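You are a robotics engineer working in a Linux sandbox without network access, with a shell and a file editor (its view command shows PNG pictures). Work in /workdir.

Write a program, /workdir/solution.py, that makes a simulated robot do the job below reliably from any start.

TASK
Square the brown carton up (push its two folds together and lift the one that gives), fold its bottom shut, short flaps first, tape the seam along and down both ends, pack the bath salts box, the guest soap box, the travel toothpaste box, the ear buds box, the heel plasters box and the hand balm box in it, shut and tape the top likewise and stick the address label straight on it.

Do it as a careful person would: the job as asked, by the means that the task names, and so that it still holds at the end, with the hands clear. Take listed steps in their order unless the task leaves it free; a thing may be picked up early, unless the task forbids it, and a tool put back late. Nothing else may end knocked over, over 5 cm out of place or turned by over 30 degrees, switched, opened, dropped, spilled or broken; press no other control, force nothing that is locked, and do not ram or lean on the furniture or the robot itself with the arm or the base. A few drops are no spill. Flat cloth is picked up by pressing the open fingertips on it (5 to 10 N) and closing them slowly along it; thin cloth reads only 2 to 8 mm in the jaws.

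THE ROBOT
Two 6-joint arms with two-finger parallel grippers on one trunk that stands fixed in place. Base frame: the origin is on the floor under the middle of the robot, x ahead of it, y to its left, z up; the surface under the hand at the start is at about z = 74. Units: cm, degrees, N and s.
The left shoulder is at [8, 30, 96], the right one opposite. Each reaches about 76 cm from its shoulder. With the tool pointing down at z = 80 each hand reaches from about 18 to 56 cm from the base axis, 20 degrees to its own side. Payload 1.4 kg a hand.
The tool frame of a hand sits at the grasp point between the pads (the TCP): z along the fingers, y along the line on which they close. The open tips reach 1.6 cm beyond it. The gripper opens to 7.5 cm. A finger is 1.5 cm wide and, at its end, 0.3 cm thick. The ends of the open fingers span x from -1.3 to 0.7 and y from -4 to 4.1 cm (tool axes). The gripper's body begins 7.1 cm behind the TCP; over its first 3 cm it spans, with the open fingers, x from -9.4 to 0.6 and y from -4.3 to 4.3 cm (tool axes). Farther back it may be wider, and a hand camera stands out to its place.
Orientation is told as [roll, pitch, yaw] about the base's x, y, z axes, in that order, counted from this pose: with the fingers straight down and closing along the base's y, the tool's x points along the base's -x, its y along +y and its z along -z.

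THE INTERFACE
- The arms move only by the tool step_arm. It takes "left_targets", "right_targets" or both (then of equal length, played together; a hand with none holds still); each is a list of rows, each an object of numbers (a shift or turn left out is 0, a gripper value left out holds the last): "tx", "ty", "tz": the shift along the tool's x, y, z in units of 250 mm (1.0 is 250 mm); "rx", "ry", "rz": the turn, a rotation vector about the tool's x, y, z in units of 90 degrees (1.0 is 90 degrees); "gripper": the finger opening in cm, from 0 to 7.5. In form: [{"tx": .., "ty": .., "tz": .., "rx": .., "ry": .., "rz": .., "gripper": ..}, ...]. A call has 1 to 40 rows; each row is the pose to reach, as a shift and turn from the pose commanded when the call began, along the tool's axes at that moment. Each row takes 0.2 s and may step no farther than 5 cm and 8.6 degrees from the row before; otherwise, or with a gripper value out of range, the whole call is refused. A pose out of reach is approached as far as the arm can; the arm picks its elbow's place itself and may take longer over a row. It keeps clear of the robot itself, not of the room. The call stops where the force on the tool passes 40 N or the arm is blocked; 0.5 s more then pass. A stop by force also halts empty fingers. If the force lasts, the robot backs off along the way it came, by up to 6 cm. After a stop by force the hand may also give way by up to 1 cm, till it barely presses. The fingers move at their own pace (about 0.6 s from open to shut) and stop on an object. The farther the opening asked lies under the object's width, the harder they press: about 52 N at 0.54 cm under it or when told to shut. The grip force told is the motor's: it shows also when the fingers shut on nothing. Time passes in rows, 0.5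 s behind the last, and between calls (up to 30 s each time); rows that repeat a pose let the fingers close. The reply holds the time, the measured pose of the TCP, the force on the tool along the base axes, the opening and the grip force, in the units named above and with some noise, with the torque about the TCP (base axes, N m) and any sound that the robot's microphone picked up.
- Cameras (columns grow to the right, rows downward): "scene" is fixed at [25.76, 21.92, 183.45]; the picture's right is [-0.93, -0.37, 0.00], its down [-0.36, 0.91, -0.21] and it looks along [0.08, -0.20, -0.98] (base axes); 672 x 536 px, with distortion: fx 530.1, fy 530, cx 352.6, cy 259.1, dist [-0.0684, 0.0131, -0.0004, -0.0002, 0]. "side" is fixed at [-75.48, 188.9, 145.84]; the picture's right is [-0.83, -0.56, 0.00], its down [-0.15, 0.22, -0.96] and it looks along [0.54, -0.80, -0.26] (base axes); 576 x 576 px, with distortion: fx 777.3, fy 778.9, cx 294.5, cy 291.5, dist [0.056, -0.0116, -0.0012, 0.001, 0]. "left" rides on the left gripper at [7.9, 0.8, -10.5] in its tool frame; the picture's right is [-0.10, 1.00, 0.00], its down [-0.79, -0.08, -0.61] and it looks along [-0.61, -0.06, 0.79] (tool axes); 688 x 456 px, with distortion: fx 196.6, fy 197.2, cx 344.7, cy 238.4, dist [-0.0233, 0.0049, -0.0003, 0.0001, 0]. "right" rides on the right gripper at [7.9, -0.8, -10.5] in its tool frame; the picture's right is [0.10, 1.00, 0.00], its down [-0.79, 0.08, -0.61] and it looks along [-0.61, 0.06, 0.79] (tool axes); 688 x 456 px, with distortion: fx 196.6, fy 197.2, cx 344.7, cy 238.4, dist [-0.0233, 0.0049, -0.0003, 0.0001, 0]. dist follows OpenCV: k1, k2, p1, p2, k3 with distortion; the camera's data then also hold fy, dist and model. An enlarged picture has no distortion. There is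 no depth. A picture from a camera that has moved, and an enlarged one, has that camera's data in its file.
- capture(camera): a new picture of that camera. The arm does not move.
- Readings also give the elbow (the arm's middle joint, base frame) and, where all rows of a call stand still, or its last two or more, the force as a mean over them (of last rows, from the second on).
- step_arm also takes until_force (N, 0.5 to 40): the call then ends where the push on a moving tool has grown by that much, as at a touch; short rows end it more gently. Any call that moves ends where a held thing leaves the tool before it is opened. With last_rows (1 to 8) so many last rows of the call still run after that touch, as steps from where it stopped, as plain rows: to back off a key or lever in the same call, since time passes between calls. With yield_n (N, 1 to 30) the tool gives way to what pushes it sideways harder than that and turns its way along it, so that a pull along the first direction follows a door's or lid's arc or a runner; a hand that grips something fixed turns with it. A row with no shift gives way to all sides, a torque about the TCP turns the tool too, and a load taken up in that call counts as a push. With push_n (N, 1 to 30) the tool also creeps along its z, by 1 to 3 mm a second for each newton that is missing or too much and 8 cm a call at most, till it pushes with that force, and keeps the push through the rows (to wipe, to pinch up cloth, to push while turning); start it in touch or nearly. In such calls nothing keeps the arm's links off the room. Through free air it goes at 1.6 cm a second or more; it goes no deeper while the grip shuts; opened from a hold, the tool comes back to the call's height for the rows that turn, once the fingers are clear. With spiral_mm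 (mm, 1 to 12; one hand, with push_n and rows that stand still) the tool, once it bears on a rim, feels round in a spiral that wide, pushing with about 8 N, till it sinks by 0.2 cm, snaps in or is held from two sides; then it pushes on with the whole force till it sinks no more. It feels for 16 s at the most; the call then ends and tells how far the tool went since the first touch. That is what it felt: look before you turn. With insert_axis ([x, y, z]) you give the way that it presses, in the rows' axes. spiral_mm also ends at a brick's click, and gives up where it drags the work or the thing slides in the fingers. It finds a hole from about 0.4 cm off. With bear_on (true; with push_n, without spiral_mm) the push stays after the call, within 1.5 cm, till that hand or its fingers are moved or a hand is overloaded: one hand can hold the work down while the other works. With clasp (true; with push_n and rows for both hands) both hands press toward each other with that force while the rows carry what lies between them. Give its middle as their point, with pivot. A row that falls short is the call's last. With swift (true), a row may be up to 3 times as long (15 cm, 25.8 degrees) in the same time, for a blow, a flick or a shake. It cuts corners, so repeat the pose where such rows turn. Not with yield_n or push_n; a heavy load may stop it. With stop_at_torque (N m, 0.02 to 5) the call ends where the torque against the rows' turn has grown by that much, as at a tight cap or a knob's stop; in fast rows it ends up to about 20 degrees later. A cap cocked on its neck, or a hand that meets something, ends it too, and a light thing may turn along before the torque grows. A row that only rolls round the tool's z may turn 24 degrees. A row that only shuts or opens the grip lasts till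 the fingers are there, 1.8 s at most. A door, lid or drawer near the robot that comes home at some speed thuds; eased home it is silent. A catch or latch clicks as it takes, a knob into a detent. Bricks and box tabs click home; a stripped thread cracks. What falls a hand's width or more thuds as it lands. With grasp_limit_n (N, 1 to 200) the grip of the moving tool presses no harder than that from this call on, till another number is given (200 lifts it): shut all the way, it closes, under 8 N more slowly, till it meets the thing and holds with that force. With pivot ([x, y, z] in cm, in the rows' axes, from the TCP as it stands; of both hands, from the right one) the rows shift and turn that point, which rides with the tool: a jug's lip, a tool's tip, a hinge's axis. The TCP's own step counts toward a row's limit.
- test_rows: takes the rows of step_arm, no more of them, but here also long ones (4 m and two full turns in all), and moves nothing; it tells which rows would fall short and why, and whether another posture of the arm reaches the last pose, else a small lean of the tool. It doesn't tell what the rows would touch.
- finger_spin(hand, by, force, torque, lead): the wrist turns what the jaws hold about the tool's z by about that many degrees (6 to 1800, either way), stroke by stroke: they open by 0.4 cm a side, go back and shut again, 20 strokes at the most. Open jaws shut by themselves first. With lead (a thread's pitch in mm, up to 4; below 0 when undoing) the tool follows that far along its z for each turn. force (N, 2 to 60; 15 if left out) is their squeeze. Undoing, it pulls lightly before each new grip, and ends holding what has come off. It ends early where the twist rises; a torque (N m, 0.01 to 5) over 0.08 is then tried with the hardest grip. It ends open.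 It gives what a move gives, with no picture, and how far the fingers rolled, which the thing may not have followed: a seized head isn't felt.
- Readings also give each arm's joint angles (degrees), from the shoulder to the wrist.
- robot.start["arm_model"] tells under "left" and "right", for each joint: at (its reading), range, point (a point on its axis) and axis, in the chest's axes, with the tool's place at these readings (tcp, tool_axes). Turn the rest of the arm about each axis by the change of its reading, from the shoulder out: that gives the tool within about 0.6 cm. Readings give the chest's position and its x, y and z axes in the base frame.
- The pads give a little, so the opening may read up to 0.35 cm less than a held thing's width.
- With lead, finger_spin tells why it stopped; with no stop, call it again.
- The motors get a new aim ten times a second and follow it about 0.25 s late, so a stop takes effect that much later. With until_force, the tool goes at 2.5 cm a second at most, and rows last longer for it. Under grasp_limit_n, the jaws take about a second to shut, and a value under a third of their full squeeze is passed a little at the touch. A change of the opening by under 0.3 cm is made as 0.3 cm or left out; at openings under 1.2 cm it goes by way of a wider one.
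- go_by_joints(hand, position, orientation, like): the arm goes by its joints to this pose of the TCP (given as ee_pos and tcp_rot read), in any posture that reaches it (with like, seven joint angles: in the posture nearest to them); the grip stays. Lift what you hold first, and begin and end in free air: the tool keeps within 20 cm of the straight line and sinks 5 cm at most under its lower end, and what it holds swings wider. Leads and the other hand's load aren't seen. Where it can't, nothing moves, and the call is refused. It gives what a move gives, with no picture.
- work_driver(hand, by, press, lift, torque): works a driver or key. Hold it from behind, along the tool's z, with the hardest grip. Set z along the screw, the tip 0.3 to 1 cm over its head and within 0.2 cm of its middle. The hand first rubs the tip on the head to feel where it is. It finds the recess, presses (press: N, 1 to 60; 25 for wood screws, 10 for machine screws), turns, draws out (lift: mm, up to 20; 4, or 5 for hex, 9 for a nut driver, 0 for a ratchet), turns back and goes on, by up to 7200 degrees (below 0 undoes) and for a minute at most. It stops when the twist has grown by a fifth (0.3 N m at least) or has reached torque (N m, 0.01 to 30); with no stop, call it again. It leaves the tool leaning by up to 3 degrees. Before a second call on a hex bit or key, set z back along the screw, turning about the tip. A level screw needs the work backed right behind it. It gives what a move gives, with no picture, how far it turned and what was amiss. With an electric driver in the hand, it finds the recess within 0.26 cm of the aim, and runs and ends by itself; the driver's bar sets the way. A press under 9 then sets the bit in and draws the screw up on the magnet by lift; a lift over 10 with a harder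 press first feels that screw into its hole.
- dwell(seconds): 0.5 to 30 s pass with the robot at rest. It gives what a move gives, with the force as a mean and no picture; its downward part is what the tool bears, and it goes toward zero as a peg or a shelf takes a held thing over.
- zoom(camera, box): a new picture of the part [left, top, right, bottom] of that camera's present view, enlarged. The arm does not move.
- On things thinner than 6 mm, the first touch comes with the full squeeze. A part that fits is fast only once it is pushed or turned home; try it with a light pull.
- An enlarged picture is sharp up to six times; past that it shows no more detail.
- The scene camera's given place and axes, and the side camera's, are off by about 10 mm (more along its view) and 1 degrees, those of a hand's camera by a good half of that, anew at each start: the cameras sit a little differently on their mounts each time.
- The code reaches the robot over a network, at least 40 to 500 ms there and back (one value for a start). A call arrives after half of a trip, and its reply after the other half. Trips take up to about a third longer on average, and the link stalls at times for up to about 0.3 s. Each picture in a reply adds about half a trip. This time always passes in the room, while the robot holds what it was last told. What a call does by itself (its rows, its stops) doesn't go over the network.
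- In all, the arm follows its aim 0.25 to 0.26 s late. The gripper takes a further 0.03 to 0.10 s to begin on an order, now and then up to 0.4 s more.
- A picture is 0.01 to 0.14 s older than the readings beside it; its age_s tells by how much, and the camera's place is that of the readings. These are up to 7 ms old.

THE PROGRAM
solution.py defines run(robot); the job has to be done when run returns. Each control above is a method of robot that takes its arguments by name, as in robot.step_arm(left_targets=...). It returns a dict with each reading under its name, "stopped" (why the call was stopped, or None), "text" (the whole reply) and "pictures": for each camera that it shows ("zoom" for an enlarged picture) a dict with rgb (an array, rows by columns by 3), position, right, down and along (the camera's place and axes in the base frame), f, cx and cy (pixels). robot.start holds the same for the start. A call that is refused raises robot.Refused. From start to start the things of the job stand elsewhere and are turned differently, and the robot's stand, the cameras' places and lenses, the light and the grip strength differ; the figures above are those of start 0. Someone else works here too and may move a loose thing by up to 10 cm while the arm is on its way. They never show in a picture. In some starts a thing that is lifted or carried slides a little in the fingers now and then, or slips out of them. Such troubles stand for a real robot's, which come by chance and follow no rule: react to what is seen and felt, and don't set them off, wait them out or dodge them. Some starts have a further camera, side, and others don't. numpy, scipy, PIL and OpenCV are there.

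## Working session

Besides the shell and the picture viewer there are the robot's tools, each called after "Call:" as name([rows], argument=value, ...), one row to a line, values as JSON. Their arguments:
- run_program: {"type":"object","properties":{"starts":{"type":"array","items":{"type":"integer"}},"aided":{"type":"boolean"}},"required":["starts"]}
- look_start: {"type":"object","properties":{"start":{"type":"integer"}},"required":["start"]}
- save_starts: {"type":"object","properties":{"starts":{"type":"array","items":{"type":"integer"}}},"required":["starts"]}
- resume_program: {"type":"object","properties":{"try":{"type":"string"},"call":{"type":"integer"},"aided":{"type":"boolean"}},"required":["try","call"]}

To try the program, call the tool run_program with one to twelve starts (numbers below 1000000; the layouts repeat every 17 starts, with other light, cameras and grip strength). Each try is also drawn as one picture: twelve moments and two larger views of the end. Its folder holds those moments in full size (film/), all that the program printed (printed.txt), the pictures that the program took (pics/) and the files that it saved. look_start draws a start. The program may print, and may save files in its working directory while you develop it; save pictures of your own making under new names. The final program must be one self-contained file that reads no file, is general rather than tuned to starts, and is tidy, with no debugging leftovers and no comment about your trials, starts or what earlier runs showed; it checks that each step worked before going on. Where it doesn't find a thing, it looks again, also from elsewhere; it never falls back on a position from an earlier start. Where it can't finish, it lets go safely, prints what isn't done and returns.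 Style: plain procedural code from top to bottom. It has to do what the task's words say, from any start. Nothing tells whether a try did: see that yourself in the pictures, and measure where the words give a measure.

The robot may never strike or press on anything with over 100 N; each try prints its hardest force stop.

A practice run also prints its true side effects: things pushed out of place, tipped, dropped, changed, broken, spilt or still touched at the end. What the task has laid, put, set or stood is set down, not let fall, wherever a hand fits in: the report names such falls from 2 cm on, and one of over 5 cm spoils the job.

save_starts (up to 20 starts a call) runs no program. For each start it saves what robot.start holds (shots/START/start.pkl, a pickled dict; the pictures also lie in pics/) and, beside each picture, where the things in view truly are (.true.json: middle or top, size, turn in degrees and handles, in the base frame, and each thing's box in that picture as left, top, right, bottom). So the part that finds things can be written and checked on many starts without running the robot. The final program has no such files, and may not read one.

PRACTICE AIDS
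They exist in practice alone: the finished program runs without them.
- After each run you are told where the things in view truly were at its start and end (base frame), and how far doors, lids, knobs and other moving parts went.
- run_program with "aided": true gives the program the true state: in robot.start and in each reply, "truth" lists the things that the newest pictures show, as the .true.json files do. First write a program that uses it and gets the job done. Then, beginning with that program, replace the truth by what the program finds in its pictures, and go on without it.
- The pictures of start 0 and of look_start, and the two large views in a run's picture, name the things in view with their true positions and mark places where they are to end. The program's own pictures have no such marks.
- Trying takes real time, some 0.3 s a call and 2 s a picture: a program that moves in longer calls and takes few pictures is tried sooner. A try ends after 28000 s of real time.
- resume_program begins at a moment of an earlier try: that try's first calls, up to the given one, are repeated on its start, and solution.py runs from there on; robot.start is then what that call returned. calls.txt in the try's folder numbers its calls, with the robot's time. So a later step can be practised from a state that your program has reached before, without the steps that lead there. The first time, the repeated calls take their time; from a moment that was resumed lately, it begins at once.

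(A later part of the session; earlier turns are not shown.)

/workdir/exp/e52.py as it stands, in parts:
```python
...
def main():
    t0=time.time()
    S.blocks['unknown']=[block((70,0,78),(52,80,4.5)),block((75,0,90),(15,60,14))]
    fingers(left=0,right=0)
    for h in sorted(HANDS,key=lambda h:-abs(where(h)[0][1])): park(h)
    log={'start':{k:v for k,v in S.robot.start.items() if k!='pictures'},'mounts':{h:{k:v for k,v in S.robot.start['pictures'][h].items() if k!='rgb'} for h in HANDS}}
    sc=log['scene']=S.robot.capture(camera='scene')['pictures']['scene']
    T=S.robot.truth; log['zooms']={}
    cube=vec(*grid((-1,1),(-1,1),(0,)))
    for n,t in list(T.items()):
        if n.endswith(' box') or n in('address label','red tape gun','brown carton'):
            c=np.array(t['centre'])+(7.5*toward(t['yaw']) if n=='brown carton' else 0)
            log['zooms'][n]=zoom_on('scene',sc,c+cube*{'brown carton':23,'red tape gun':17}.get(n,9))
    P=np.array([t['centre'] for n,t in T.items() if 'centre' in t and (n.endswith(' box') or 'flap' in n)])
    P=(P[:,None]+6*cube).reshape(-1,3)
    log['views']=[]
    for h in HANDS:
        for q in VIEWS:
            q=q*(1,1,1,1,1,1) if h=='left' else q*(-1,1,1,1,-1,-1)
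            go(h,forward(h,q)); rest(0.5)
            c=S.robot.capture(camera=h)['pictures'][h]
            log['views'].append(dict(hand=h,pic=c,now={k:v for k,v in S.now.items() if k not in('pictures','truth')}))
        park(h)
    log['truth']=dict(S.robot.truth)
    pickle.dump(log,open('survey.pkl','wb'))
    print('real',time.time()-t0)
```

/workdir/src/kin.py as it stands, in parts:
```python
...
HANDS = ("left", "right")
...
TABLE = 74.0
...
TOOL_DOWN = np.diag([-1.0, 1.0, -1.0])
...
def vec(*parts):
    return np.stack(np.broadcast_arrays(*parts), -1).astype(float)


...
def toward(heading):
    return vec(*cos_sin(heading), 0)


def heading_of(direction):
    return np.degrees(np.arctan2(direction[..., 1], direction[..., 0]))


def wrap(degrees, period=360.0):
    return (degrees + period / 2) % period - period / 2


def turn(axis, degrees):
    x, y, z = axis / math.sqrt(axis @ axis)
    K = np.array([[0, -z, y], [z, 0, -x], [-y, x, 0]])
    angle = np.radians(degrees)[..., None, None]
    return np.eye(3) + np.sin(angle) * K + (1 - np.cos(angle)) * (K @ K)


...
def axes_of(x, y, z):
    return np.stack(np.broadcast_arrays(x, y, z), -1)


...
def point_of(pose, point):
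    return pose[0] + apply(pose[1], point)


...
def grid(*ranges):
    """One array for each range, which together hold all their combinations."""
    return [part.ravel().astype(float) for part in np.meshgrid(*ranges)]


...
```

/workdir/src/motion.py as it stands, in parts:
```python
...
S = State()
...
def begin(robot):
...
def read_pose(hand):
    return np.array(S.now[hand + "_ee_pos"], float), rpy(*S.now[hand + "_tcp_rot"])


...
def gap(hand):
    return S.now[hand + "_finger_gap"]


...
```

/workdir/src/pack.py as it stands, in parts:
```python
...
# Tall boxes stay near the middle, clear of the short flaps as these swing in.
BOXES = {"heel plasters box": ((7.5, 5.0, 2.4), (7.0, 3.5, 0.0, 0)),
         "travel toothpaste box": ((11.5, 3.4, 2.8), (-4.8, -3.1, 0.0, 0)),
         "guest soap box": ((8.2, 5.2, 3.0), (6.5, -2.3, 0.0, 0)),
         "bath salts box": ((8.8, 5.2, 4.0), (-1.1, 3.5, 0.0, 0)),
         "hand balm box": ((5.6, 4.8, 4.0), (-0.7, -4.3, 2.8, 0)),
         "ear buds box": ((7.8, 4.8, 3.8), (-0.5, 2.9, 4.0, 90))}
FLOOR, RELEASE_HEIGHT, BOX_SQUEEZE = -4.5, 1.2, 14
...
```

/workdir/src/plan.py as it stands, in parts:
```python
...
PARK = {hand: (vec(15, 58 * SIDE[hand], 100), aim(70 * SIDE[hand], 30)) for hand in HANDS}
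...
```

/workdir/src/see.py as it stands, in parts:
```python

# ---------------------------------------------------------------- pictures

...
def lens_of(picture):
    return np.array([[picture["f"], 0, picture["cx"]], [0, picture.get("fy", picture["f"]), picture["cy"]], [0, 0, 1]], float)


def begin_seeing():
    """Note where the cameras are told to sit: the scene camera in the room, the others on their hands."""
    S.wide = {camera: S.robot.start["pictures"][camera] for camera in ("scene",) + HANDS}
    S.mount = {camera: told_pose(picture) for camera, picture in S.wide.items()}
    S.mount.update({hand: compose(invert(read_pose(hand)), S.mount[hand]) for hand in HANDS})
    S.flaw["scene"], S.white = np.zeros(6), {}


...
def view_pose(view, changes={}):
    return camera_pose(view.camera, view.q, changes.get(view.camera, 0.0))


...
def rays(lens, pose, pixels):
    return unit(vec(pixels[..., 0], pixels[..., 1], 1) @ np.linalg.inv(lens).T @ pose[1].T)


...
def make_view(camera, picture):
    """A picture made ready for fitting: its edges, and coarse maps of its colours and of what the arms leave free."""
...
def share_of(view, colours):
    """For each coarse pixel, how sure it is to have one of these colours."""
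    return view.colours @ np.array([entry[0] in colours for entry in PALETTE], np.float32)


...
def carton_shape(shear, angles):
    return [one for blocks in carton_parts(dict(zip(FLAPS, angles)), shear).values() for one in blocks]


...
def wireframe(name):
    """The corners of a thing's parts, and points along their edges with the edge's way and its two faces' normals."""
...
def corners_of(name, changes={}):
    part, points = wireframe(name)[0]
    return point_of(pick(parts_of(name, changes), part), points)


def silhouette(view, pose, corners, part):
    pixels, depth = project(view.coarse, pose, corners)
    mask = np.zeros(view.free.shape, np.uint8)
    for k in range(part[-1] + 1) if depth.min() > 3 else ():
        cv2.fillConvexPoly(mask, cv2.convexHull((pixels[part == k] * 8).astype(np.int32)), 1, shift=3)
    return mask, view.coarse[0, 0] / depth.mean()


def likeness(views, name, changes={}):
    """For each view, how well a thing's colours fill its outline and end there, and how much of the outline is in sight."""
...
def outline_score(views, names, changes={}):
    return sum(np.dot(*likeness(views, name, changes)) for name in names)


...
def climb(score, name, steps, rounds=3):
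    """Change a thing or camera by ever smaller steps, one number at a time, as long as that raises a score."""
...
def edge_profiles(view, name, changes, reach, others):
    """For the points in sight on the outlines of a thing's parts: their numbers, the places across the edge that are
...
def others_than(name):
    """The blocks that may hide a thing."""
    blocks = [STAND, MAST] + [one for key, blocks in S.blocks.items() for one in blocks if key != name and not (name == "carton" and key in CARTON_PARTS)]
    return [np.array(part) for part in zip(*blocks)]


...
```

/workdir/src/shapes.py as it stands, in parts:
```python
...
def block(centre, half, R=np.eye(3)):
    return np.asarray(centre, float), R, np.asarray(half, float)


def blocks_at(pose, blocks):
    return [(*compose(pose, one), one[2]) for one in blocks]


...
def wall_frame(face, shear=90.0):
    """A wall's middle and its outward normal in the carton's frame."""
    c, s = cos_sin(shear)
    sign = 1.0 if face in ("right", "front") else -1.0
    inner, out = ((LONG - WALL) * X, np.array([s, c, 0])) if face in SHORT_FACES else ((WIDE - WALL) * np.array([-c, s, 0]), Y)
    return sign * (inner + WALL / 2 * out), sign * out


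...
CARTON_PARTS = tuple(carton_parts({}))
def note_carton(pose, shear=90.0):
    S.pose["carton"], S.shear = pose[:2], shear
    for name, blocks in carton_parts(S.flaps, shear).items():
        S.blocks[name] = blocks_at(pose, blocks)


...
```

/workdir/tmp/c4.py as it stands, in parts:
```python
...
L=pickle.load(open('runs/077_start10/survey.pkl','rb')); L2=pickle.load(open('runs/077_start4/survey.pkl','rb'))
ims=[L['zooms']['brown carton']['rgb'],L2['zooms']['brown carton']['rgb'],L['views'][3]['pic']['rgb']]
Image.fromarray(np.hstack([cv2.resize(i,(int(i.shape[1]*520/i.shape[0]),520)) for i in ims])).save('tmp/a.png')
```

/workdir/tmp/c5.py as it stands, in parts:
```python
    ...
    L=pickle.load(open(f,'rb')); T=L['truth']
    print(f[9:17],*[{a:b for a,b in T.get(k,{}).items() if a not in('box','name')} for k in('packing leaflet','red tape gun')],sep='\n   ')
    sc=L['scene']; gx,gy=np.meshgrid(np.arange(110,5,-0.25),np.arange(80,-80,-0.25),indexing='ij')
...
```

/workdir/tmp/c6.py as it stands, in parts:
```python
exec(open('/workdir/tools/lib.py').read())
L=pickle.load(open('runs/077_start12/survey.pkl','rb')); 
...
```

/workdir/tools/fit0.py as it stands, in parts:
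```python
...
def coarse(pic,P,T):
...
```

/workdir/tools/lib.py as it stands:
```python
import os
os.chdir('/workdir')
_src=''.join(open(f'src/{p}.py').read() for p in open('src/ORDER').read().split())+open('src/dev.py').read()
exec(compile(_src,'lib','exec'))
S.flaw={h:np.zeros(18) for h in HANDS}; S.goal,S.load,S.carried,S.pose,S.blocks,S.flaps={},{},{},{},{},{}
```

View /workdir/tmp/a.png

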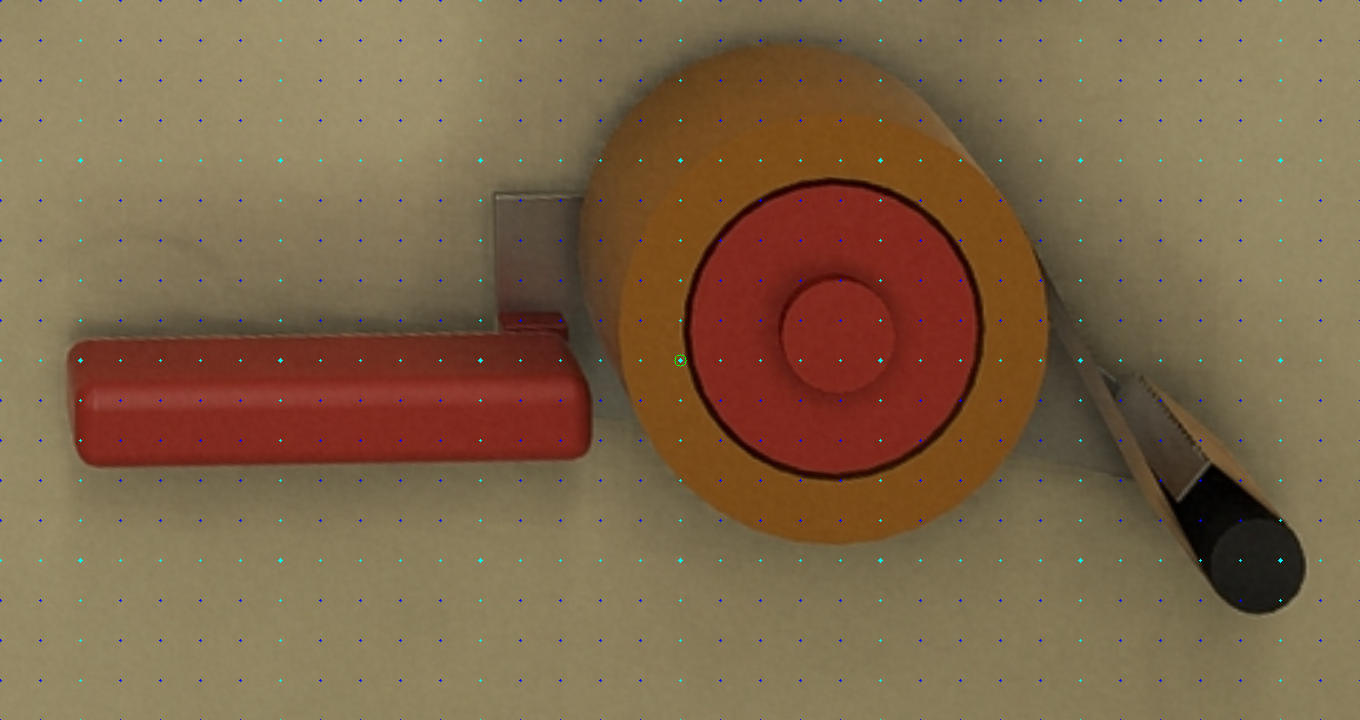

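```bash
cd /workdir && cat > src/find.py <<'E'


# ---------------------------------------------------------------- finding things and calibrating

def thing(colours, parts, height, round=(), solid=None, anchor=np.zeros(3)):
    """Its colours and parts, the height of its frame, the blocks to keep clear of, and the middle of its patch of colour."""
    return SimpleNamespace(colours=colours.split(), parts=parts, height=height, round=round, solid=solid or parts, anchor=anchor)


BOX_SIZES = {"heel plasters box": (7.5, 5.0, 2.4), "travel toothpaste box": (11.5, 3.4, 2.8), "guest soap box": (8.2, 5.2, 3.0),
             "bath salts box": (8.8, 5.2, 4.0), "hand balm box": (5.6, 4.8, 4.0), "ear buds box": (7.8, 4.8, 3.8)}
BOX_COLOURS = ("red pink", "white green", "purple", "white pink", "yellow", "blue pink")
LABEL = block((0, 0, 0), (3.8, 5.7, 0.02))
THINGS = {
    "leaflet": thing("white brown tape dark", [block((0, 0, 0), (21, 0.2, 16), turn(X, -35.5))], 87.3, anchor=vec(0, -4, -6)),
    "carton": thing("brown tape", carton_shape(90.0, (0.0,) * 8), TABLE + 0.6),
    "gun": thing("red tape", [block((-9, -1.7, -0.4), (6.35, 1.1, 2.1)), block((3.6, 0.9, 0.1), (5.3, 5.3, 2.4)),
                              block((3.6, 0.9, 2.55), (3.65, 3.65, 0.05)), block((14.17, -5.05, 0.1), (1.2, 1.2, 2.6))], 76.9,
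                 round=(1, 2, 3), anchor=vec(3.6, 0.9, 0)),
    "label": thing("white", [LABEL], 81.5, solid=[LABEL, block((0, 2.6, -3.8), (6, 5.9, 3.7))]),
    **{name: thing(colours, [block((0, 0, 0), np.array(size) / 2)], TABLE + size[2] / 2)
       for (name, size), colours in zip(BOX_SIZES.items(), BOX_COLOURS)}}
ON_TABLE = np.array([1.0, 1, 0, 0, 0, 4])
FLAW_SPREAD = {"scene": np.array([0.7, 0.7, 2.0, 0.8, 0.8, 0.8]),
               **{hand: np.array([0.8, 1.2, 1.2, 2, 2.5, 4, 0.4, 0.4, 1.3, 0.5, 0.5, 0.5, 0.3, 0.3, 0.3, 0.3, 0.3, 0.05]) for hand in HANDS}}
# Postures of the left arm from which its camera sees the table; the right arm takes their mirror images.
SURVEY = np.array([(35, 6, 152, -50, 70, 86), (8, 28, 120, 75, 65, -99), (25, 30, 102, 76, 56, 54), (-45, 44, 74, 77, -19, 73),
                   (-44, 57, 47, 69, -23, 108), (-51, 54, 37, 75, -34, -91), (-64, 14, 158, -75, -27, -99), (-66, -1, 158, -40, -76, 47)], float)


def note(name, pose):
    if name == "carton":
        note_carton(pose, S.shear)
    else:
        S.pose[name], S.blocks[name] = pose[:2], blocks_at(pose, THINGS[name].solid)


def forget(name):
    S.pose.pop(name, None)
    for key in CARTON_PARTS if name == "carton" else [name]:
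        S.blocks.pop(key, None)


def surroundings(name, by=3.0):
    """Points round a thing, that far out."""
    return (corners_of(name)[:, None] + by * vec(*grid((-1, 1), (-1, 1), (-0.3, 0.3)))).reshape(-1, 3)


def patches(view, name, height):
    """Places at a height where the view has a patch of a thing's colours that no known thing explains."""
    pose, share = view_pose(view), share_of(view, THINGS[name].colours[:1] if name == "leaflet" else THINGS[name].colours) * view.free
    for known in set(S.pose) & set(THINGS) - {name}:
        share[cv2.dilate(silhouette(view, pose, corners_of(known), wireframe(known)[0][0])[0], None) > 0] = 0
    size = np.sort(np.ptp(wireframe(name)[0][1], axis=0))[1]
    smooth = cv2.GaussianBlur(share, (0, 0), min(0.4 * size, 6) * view.coarse[0, 0] / (pose[0][2] - height))
    peaks = np.argwhere((smooth == cv2.dilate(smooth, np.ones((5, 5)))) & (smooth > 0.15))
    ways = rays(view.coarse, pose, peaks[np.argsort(-smooth[tuple(peaks.T)]), ::-1].astype(float))
    places = pose[0] + ways * (height - pose[0][2]) / np.minimum(ways[:, 2:], -0.01)
    return places[(abs(places[:, :2] - (52, 0)) < (38, 66)).all(1)][:8]


def find(name, views, axes=turn(Z, np.arange(0, 360, 30.0)), height=None):
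    """Search views for a thing that is turned about one of these ways; true if it is there."""
    height, tries = height or THINGS[name].height, []
    for view in views:
        for place, R in itertools.product(patches(view, name, height + THINGS[name].anchor[2]), axes):
            S.pose[name] = place - R @ THINGS[name].anchor, R
            tries.append((outline_score([view], [name]), S.pose[name]))
    results = []
    for _, S.pose[name] in sorted(tries, key=lambda one: -one[0])[:4]:
        results.append((climb(lambda changes: outline_score(views, [name], changes), name, 2 * ON_TABLE), S.pose[name]))
    if results:
        note(name, max(results, key=lambda one: one[0])[1])
        quality, in_sight = likeness(views, name)
        S.debug = quality, in_sight
        if in_sight.sum() > 0.4 and quality @ in_sight > 0.4 * in_sight.sum():
            return True
    forget(name)
    return False


def flat_axes(heading):
    """The carton's axes when it lies on its front wall with its bottom to the robot."""
    along = toward(heading)
    return axes_of(along, -Z, np.cross(along, -Z))


def find_all(views):
    ways = {"leaflet": turn(Z, np.arange(-110, -69, 20.0)), "carton": flat_axes(np.arange(-135, -44, 15.0)),
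            "label": turn(Z, np.arange(-150, -29, 30.0)), "gun": turn(Z, np.arange(0, 360, 20.0))}
    for name in sorted(THINGS, key=lambda name: (name in BOX_SIZES, "toothpaste" in name)):
        if name not in S.pose:
            find(name, views, ways.get(name, turn(Z, np.arange(0, 180, 30.0))))


def found():
    return [name for name in THINGS if name in S.pose and name != "leaflet"]
E
sed -i 's/^/ /;s/^ //' src/ORDER; echo "kin motion shapes plan see find fold tape turn pack" > src/ORDER
cat > tools/sv.py <<'E'
exec(open('/workdir/tools/lib.py').read())
import glob,sys,time
NAMES={'brown carton':'carton','red tape gun':'gun','address label':'label','packing leaflet':'leaflet'}
class Fake:
    pass
def load(f):
    L=pickle.load(open(f,'rb')); r=Fake(); r.start=dict(L['start']); r.start['pictures']={'scene':L['scene'],**{h:dict(L['mounts'][h],rgb=L['views'][0]['pic']['rgb']) for h in HANDS}}
    begin(r); S.flaps={}; S.shear=2.0; begin_seeing()
    S.now=dict(S.now); 
    for h in HANDS: S.now[h+'_ee_pos']=PARK[h][0]; S.now[h+'_tcp_rot']=Rotation.from_matrix(PARK[h][1]@TOOL_DOWN).as_euler('xyz',degrees=True); S.now[h+'_finger_gap']=0
    return L
def errors(T):
    out=[]
    for k,t in T.items():
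        n=NAMES.get(k,k)
        if n not in THINGS: continue
        if n not in S.pose: out.append(n[:5]+' MISSING'); continue
        p,R=S.pose[n]
        if n=='carton': p=point_of((p,R),wall_frame('front',S.shear)[0])
        e=p-t['centre']; out.append(f"{n[:5]} {e[0]:.1f},{e[1]:.1f},{wrap(heading_of(R[:,0])-t['yaw'],180 if 'box' in n else 360):.0f}")
    return ' | '.join(sorted(out))
def overlay(view,rgb,names,s=1.5):
    im=cv2.resize(rgb,None,fx=s,fy=s,interpolation=cv2.INTER_CUBIC)
    for n in names:
        k,line,*_=edge_profiles(view,n,{},0.4,others_than(n))
        for u in line[:,12]: cv2.circle(im,tuple(((u+0.5)*s*16-8).astype(int)),16,(0,255,0),-1,cv2.LINE_AA,4)
    return im
def undist(p): return cv2.undistort(p['rgb'],lens_of(p),np.array(p['dist'])) if 'dist' in p else p['rgb']
E
cat > tmp/s1.py <<'E'
exec(open('/workdir/tools/sv.py').read())
ims=[]
for f in sorted(glob.glob('runs/077_*/survey.pkl')):
    L=load(f); t=time.time(); v=make_view('scene',L['scene']); find_all([v])
    print(f[9:17],round(time.time()-t,1),errors(L['truth'])); print('    ',' '.join(f"{n[:5]} {likeness([v],n)[0,0]:.2f}" for n in THINGS if n in S.pose))
    ims.append(overlay(v,undist(L['scene']),[n for n in THINGS if n in S.pose],0.95))
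Image.fromarray(np.vstack([np.hstack(ims[:3]),np.hstack(ims[3:])])).save('tmp/a.png')
E
python3 tmp/s1.py
```

```text
Traceback (most recent call last):
  File "/workdir/tmp/s1.py", line 4, in <module>
    L=load(f); t=time.time(); v=make_view('scene',L['scene']); find_all([v])
                                                               ~~~~~~~~^^^^^
  File "lib", line 1035, in find_all
  File "lib", line 1013, in find
  File "lib", line 839, in climb
  File "lib", line 1013, in <lambda>
  File "lib", line 822, in outline_score
  File "lib", line 822, in <genexpr>
  File "lib", line 808, in likeness
  File "lib", line 795, in corners_of
  File "lib", line 770, in parts_of
  File "lib", line 763, in changed
ValueError: operands could not be broadcast together with shapes (15,) (6,) 
```

```bash
cd /workdir && ls && wc -l src/*.py && cat build.py && cat src/see.py
```

```text
build.py
exp
old
pics
runs
shots
solution.py
src
start0
tmp
tools
  218 src/dev.py
   97 src/find.py
  279 src/fold.py
  172 src/kin.py
  203 src/motion.py
  203 src/pack.py
  123 src/plan.py
  312 src/see.py
  132 src/shapes.py
  130 src/tape.py
   95 src/turn.py
 1964 total
#!/usr/bin/env python3
"""build.py exp.py [checkpoint.pkl] -> solution.py (dev build)"""
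import sys, os, pickle, base64
parts = [p.strip() for p in open('src/ORDER').read().split()]
src = ''.join(open(f'src/{p}.py').read() for p in parts) + open('src/dev.py').read()
resume = 'None'
if len(sys.argv) > 2:
    raw = open(sys.argv[2], 'rb').read()
    n = pickle.loads(raw)[0]
    print('resume', os.path.dirname(sys.argv[2]), 'call', n)
    resume = f'__import__("base64").b64decode({base64.b64encode(raw)!r})'
src += '\n\n' + open(sys.argv[1]).read()
src += f'''

def run(robot):
    resume = {resume}
    dev_begin(robot, resume)
    if not resume:
        dev_cams(robot)
    try:
        main()
    except Exception:
        traceback.print_exc(file=__import__("sys").stdout)
    checkpoint("end")
'''
open('solution.py', 'w').write(src)
compile(src, 'solution.py', 'exec')


# ---------------------------------------------------------------- pictures

# Colours against the table's: log red/green, log green/blue, log brightness, and the spreads of hue and of brightness.
PALETTE = [("table", 0.0, 0.01, -0.08, 0.04, 0.2), ("table", 0.02, 0.05, -0.5, 0.05, 0.25), ("floor", 0.24, 0.0, -0.45, 0.06, 0.4),
           ("dark", -0.07, -0.18, -1.3, 0.09, 0.4), ("white", -0.05, -0.12, 0.15, 0.04, 0.2),
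           ("brown", 0.16, 0.17, -0.4, 0.05, 0.3), ("brown", 0.24, 0.28, -1.1, 0.07, 0.4), ("tape", 0.45, 0.65, -0.7, 0.13, 0.4),
           ("red", 1.1, -0.12, -1.4, 0.2, 0.5), ("pink", 0.58, -0.22, -0.75, 0.12, 0.45), ("purple", 0.23, -0.66, -0.85, 0.12, 0.45),
           ("blue", -0.5, -0.55, -0.75, 0.13, 0.45), ("yellow", 0.14, 1.0, -0.3, 0.16, 0.4), ("green", -0.28, 0.22, -0.45, 0.12, 0.45)]
COARSE = 170
PIXEL_ERROR, EDGE_ERROR = 1.2, 0.15


def told_pose(picture):
    return np.array(picture["position"], float), axes_of(*(unit(np.array(picture[key], float)) for key in ("right", "down", "along")))


def lens_of(picture):
    return np.array([[picture["f"], 0, picture["cx"]], [0, picture.get("fy", picture["f"]), picture["cy"]], [0, 0, 1]], float)


def begin_seeing():
    """Note where the cameras are told to sit: the scene camera in the room, the others on their hands."""
    S.wide = {camera: S.robot.start["pictures"][camera] for camera in ("scene",) + HANDS}
    S.mount = {camera: told_pose(picture) for camera, picture in S.wide.items()}
    S.mount.update({hand: compose(invert(read_pose(hand)), S.mount[hand]) for hand in HANDS})
    S.flaw["scene"], S.white = np.zeros(6), {}


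def camera_pose(camera, q, change=0.0):
    flaw = S.flaw[camera] + change
    if camera == "scene":
        return compose(S.mount[camera], (flaw[:3], from_rotvec(np.radians(flaw[3:]))))
    return compose(compose(pose_at(camera, q, flaw), S.mount[camera]), (flaw[6:9], from_rotvec(np.radians(flaw[9:12]))))


def view_pose(view, changes={}):
    return camera_pose(view.camera, view.q, changes.get(view.camera, 0.0))


def project(lens, pose, points):
    """Pixel places and depths of points."""
    seen = (points - pose[0]) @ pose[1]
    depth = np.maximum(seen[..., 2], 1.0)
    return seen[..., :2] / depth[..., None] * lens.diagonal()[:2] + lens[:2, 2], depth


def rays(lens, pose, pixels):
    return unit(vec(pixels[..., 0], pixels[..., 1], 1) @ np.linalg.inv(lens).T @ pose[1].T)


def hues(logs):
    return vec(logs[..., 0] - logs[..., 1], logs[..., 1] - logs[..., 2], logs[..., 1])


def behind_arms(eye, directions):
    """Which of these rays the robot's arms stop."""
    balls = np.vstack([body_balls(hand, where(hand), riding(hand)) for hand in HANDS])
    distance = norm(balls[:, :3] - eye)
    balls, distance = balls[distance > 6.5], distance[distance > 6.5]
    cone = np.sqrt(1 - np.minimum((balls[:, 3] + 0.3 + 0.015 * distance) / distance, 0.95) ** 2)
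    return (directions @ unit(balls[:, :3] - eye).T > cone).any(-1)


def table_colour(colours):
    """The commonest colour among some, counting the brighter ones first."""
    colour = np.median(colours[colours[:, 1] > np.median(colours[:, 1])], 0)
    for _ in range(5):
        colour = np.average(colours, 0, np.exp(-((hues(colours - colour) / (0.06, 0.06, 0.3)) ** 2).sum(1) / 2) + 1e-9)
    return colour


def make_view(camera, picture):
    """A picture made ready for fitting: its edges, and coarse maps of its colours and of what the arms leave free."""
    rgb, lens = picture["rgb"], lens_of(picture)
    if "dist" in picture:
        rgb = cv2.undistort(rgb, lens, np.array(picture["dist"], float))
    q = None if camera == "scene" else inverse(camera, *compose(told_pose(picture), invert(S.mount[camera])))
    logs = np.log(cv2.GaussianBlur(rgb.astype(np.float32), (0, 0), 0.6) + 8)
    view = SimpleNamespace(camera=camera, q=q, lens=lens, edges=(hues(logs) * (2.0, 1.5, 0.5)).astype(np.float32))
    scale = COARSE / max(rgb.shape[:2])
    small = cv2.resize(logs, None, fx=scale, fy=scale, interpolation=cv2.INTER_AREA)
    view.coarse = np.array([[scale, 0, scale / 2 - 0.5], [0, scale, scale / 2 - 0.5], [0, 0, 1]]) @ lens
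    pose = view_pose(view)
    view.rays = rays(view.coarse, pose, vec(*np.indices(small.shape[:2])[::-1]))
    view.free = ~behind_arms(pose[0], view.rays)
    spots = pose[0] + view.rays * (TABLE - pose[0][2]) / np.minimum(view.rays[..., 2:], -0.01)
    on_table = view.free & (abs(spots[..., :2] - (48, 0)) < (14, 60)).all(-1)
    if "dist" in picture and on_table.sum() > 300:
        S.white[camera] = table_colour(small[on_table])
    entries = np.array([entry[1:] for entry in PALETTE])
    spreads = entries[:, (3, 3, 4)]
    cost = (((hues(small - S.white[camera])[..., None, :] - entries[:, :3]) / spreads) ** 2).sum(-1) / 2 + np.log(spreads).sum(1)
    odds = np.exp(cost.min(-1, keepdims=True) - cost)
    view.colours = (odds / odds.sum(-1, keepdims=True)).astype(np.float32)
    return view


def shoot(camera, around=None):
    """A list with the camera's view, enlarged round some points if these are given; empty if they lie outside it."""
    if around is None:
        return [make_view(camera, S.robot.capture(camera=camera)["pictures"][camera])]
    q = None if camera == "scene" else inverse(camera, *read_pose(camera))
    pixels, depth = project(lens_of(S.wide[camera]), camera_pose(camera, q), around)
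    size = np.array(S.wide[camera]["rgb"].shape[1::-1])
    middle, half = (pixels.min(0) + pixels.max(0)) / 2, np.maximum(np.ptp(pixels, axis=0) / 2, size / 12)
    low, high = np.clip([middle - half, middle + half], 0, size).astype(int)
    if (high - low).min() < 30 or depth.max() < 5:
        return []
    return [make_view(camera, S.robot.zoom(camera=camera, box=[*map(int, low), *map(int, high)])["pictures"]["zoom"])]


def share_of(view, colours):
    """For each coarse pixel, how sure it is to have one of these colours."""
    return view.colours @ np.array([entry[0] in colours for entry in PALETTE], np.float32)


# ---------------------------------------------------------------- fitting things to pictures
# A thing is a list of parts, each a block or the cylinder within one. A change of a thing holds a shift and a turn
# in the room's axes, and for the carton also changes of its shear and of its eight flaps; a camera's adds to its flaw.

FLAPS = tuple((face, end) for end in ENDS for face in SHORT_FACES + LONG_FACES)


@functools.lru_cache(64)
def carton_shape(shear, angles):
    return [one for blocks in carton_parts(dict(zip(FLAPS, angles)), shear).values() for one in blocks]


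def changed(name, change):
    """A thing's pose after a change, and the carton's shear and flaps."""
    change = np.zeros(15) + change
    pose = S.pose[name][0] + change[:3], from_rotvec(np.radians(change[3:6])) @ S.pose[name][1]
    return pose, S.shear + change[6], tuple(S.flaps.get(flap, 0.0) + more for flap, more in zip(FLAPS, change[7:]))


def parts_of(name, changes={}):
    """Places, axes and half sizes of a thing's parts."""
    pose, *folds = changed(name, changes.get(name, 0.0))
    places, axes, halves = map(np.array, zip(*(carton_shape(*folds) if name == "carton" else THINGS[name].parts)))
    return (*compose(pose, (places, axes)), halves)


@functools.cache
def wireframe(name):
    """The corners of a thing's parts, and points along their edges with the edge's way and its two faces' normals."""
    corners, samples = [], []
    for k, (_, _, half) in enumerate(THINGS[name].parts):
        sides = 24 if k in THINGS[name].round else 4
        normals = toward(np.arange(sides) * 360 / sides)
        ring = toward((np.arange(sides) + 0.5) * 360 / sides) / cos_sin(180 / sides)[0] * half
        corners += [(k, *(corner + z * Z)) for corner in ring for z in (-half[2], half[2])]
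        edges = [(ring[i - 1] + up * half, ring[i] + up * half, normals[i], up) for i in range(sides) for up in (Z, -Z)]
        edges += [(ring[i - 1] - Z * half, ring[i - 1] + Z * half, normals[i - 1], normals[i]) for i in range(sides)]
        for a, b, first, second in edges:
            count = round(norm(b - a) / 1.0)
            samples += [(k, *(a + (b - a) * (i + 1) / (count + 1)), *unit(b - a), *first, *second) for i in range(count)]
    corners, samples = np.array(corners), np.array(samples)
    return (corners[:, 0].astype(int), corners[:, 1:]), (samples[:, 0].astype(int), *samples[:, 1:].reshape(-1, 4, 3).swapaxes(0, 1))


def corners_of(name, changes={}):
    part, points = wireframe(name)[0]
    return point_of(pick(parts_of(name, changes), part), points)


def silhouette(view, pose, corners, part):
    pixels, depth = project(view.coarse, pose, corners)
    mask = np.zeros(view.free.shape, np.uint8)
    for k in range(part[-1] + 1) if depth.min() > 3 else ():
        cv2.fillConvexPoly(mask, cv2.convexHull((pixels[part == k] * 8).astype(np.int32)), 1, shift=3)
    return mask, view.coarse[0, 0] / depth.mean()


def likeness(views, name, changes={}):
    """For each view, how well a thing's colours fill its outline and end there, and how much of the outline is in sight."""
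    corners, part = corners_of(name, changes), wireframe(name)[0][0]
    results = []
    for view in views:
        mask, scale = silhouette(view, view_pose(view, changes), corners, part)
        width = 2 * max(1, round(min(1.5 * scale, 8))) + 1
        inside, ring = mask > 0, cv2.dilate(mask, np.ones((width, width), np.uint8)) > mask
        whole = cv2.contourArea(cv2.convexHull(project(view.coarse, view_pose(view, changes), corners)[0].astype(np.float32)))
        inside, ring = view.colours[inside & view.free], view.colours[ring & view.free]
        own = np.array([entry[0] in THINGS[name].colours for entry in PALETTE], np.float32)
        results.append(((inside @ own).mean() - (ring @ own).mean(), min(1.0, len(inside) / (whole + 1))) if len(inside) and len(ring) else (0, 0))
    return np.array(results).T


def outline_score(views, names, changes={}):
    return sum(np.dot(*likeness(views, name, changes)) for name in names)


def accept(changes):
    for name, change in changes.items():
        if name in S.flaw:
            S.flaw[name] = S.flaw[name] + change
            continue
        pose, shear, angles = changed(name, change)
        if name == "carton":
            S.shear, S.flaps = shear, dict(zip(FLAPS, angles))
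        note(name, pose)


def climb(score, name, steps, rounds=3):
    """Change a thing or camera by ever smaller steps, one number at a time, as long as that raises a score."""
    change = np.zeros(len(steps))
    best = score({name: change})
    for moves in [np.diag(steps)[np.nonzero(steps)] / 2 ** k for k in range(rounds)]:
        for _ in range(8):
            before = best
            for trial in (*moves, *-moves):
                value = score({name: change + trial})
                if value > best:
                    best, change = value, change + trial
            if best == before:
                break
    accept({name: change})
    return best


def obstructed(eye, points, blocks):
    """For each point and block, whether the block lies in the way from the eye to the point."""
    places, axes, halves = blocks
    start = apply(transposed(axes), eye - places)
    way = np.einsum("nj,mjk->nmk", points - eye, axes)
    way[abs(way) < 1e-9] = 1e-9
    ends = (np.array([-1, 1])[:, None, None, None] * (halves + 0.06) - start) / way
    enter, leave = ends.min(0).max(-1), ends.max(0).min(-1)
    return (enter < leave) & (enter < 1) & (leave > 0)


def edge_points(name, changes={}):
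    part, points = wireframe(name)[1][:2]
    return point_of(pick(parts_of(name, changes), part), points)


def edge_profiles(view, name, changes, reach, others):
    """For the points in sight on the outlines of a thing's parts: their numbers, the places across the edge that are
    looked at, the change of colour at each, the edge's normal and the pixels to a cm."""
    pose, parts = view_pose(view, changes), parts_of(name, changes)
    part, points, *directions = wireframe(name)[1]
    points = point_of(pick(parts, part), points)
    way, first, second = (apply(parts[1][part], direction) for direction in directions)
    sight = points - pose[0]
    pixels, depth = project(view.lens, pose, points)
    size = np.array(view.edges.shape[1::-1])
    k = np.nonzero(((first * sight).sum(1) * (second * sight).sum(1) < 0) & (depth > 4) & (abs(pixels - size / 2) < size / 2 - 4).all(1))[0]
    column, row = (pixels[k] / size * view.free.shape[::-1]).astype(int).T
    k = k[view.free[row, column]]
    hidden = obstructed(pose[0], points[k], [np.concatenate(pair) for pair in zip(parts, others)])
    hidden[np.arange(len(k)), part[k]] = False
    k = k[~hidden.any(1)]
    along = unit(project(view.lens, pose, points[k] + 0.05 * way[k])[0] - pixels[k] + 1e-9)
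    normal, scale = along[:, ::-1] * (-1, 1), view.lens[0, 0] / depth[k]
    line = pixels[k, None] + (np.maximum(reach * scale, 3.0)[:, None] * np.linspace(-1, 1, 25))[..., None] * normal[:, None]
    strip = (line + np.array([-0.25, 0, 0.25])[:, None, None, None] * (scale[:, None] * along)[:, None]).astype(np.float32)
    colours = sum(cv2.remap(view.edges, places, None, cv2.INTER_LINEAR, borderMode=cv2.BORDER_REPLICATE) for places in strip) / 3 if len(k) else np.zeros((0, 25, 3))
    return k, line, 3.0 * norm(ndimage.gaussian_filter1d(colours, 1.2, axis=1, order=1, mode="nearest")), normal, scale


def others_than(name):
    """The blocks that may hide a thing."""
    blocks = [STAND, MAST] + [one for key, blocks in S.blocks.items() for one in blocks if key != name and not (name == "carton" and key in CARTON_PARTS)]
    return [np.array(part) for part in zip(*blocks)]


def edge_matches(view, name, changes, reach, others):
    """Where the picture has an edge near each point in sight: its number, the edge's place and normal, and its pixels to a cm."""
    k, line, contrast, normal, scale = edge_profiles(view, name, changes, reach, others)
    peaks = (contrast >= np.roll(contrast, 1, 1)) & (contrast >= np.roll(contrast, -1, 1)) & (contrast > 0.03)
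    best = (peaks * contrast / (contrast + 0.15) * (1 - 0.7 * np.linspace(-1, 1, 25) ** 2))[:, 1:-1].argmax(1) + 1
    rows = np.arange(len(k))
    before, at, after = (contrast[rows, best + i] for i in (-1, 0, 1))
    finer = np.clip(0.5 * (before - after) / np.minimum(before - 2 * at + after, -1e-9), -0.5, 0.5)
    found = line[rows, best] + finer[:, None] * (line[:, 1] - line[:, 0])
    return (*pick((k, found, normal, scale), peaks[rows, best]), len(k))


def snap_to_edges(views, names, spreads, reaches=(1.2, 0.8, 0.5, 0.35, 0.35)):
    """Fit the edges of things to those in the views. Spreads tell how far each number of a thing or camera may be off.

    Gives for each thing the share of its edges in sight that were found in their places."""
    changes = {name: np.zeros(len(spread)) for name, spread in spreads.items()}
    unknowns = [(name, k) for name, spread in spreads.items() for k in np.nonzero(spread)[0]]
    others = {name: others_than(name) for name in names}

    def misses(changes):
        points = {name: edge_points(name, changes) for name in names}
        poses = [view_pose(view, changes) for view in views]
        return np.concatenate([((project(views[i].lens, poses[i], points[name][k])[0] - found) * normal).sum(1) / scale
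                               for (i, name), (k, found, normal, scale, _) in matches.items()])

    for reach in reaches:
        matches = {(i, name): edge_matches(view, name, changes, reach, others[name]) for i, view in enumerate(views) for name in names}
        errors = np.concatenate([np.hypot(EDGE_ERROR, PIXEL_ERROR / match[3]) for match in matches.values()])
        miss = misses(changes)
        slopes = np.array([misses({**changes, name: changes[name] + 0.01 * (np.arange(len(changes[name])) == k)}) - miss for name, k in unknowns]).T / 0.01
        firmness = np.array([spreads[name][k] ** -2.0 for name, k in unknowns])
        pull = firmness * [changes[name][k] + (S.flaw[name][k] if name in S.flaw else 0) for name, k in unknowns]
        step = np.zeros(len(unknowns))
        for _ in range(4):
            weights = 1 / (errors ** 2 * (1 + ((miss + slopes @ step) / np.maximum(reach / 4, errors / 2.5)) ** 2))
            step = -np.linalg.solve(slopes.T * weights @ slopes + np.diag(firmness), slopes.T * weights @ miss + pull)
        for (name, k), more in zip(unknowns, step):
            changes[name][k] += more
    owner = np.concatenate([[name] * len(match[0]) for (_, name), match in matches.items()])
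    fine = abs(misses(changes)) < 1.2 * errors
    S.debug = matches, misses(changes)
    accept(changes)
    return {name: fine[owner == name].sum() / (10 + sum(match[-1] for key, match in matches.items() if key[1] == name)) for name in names}
```

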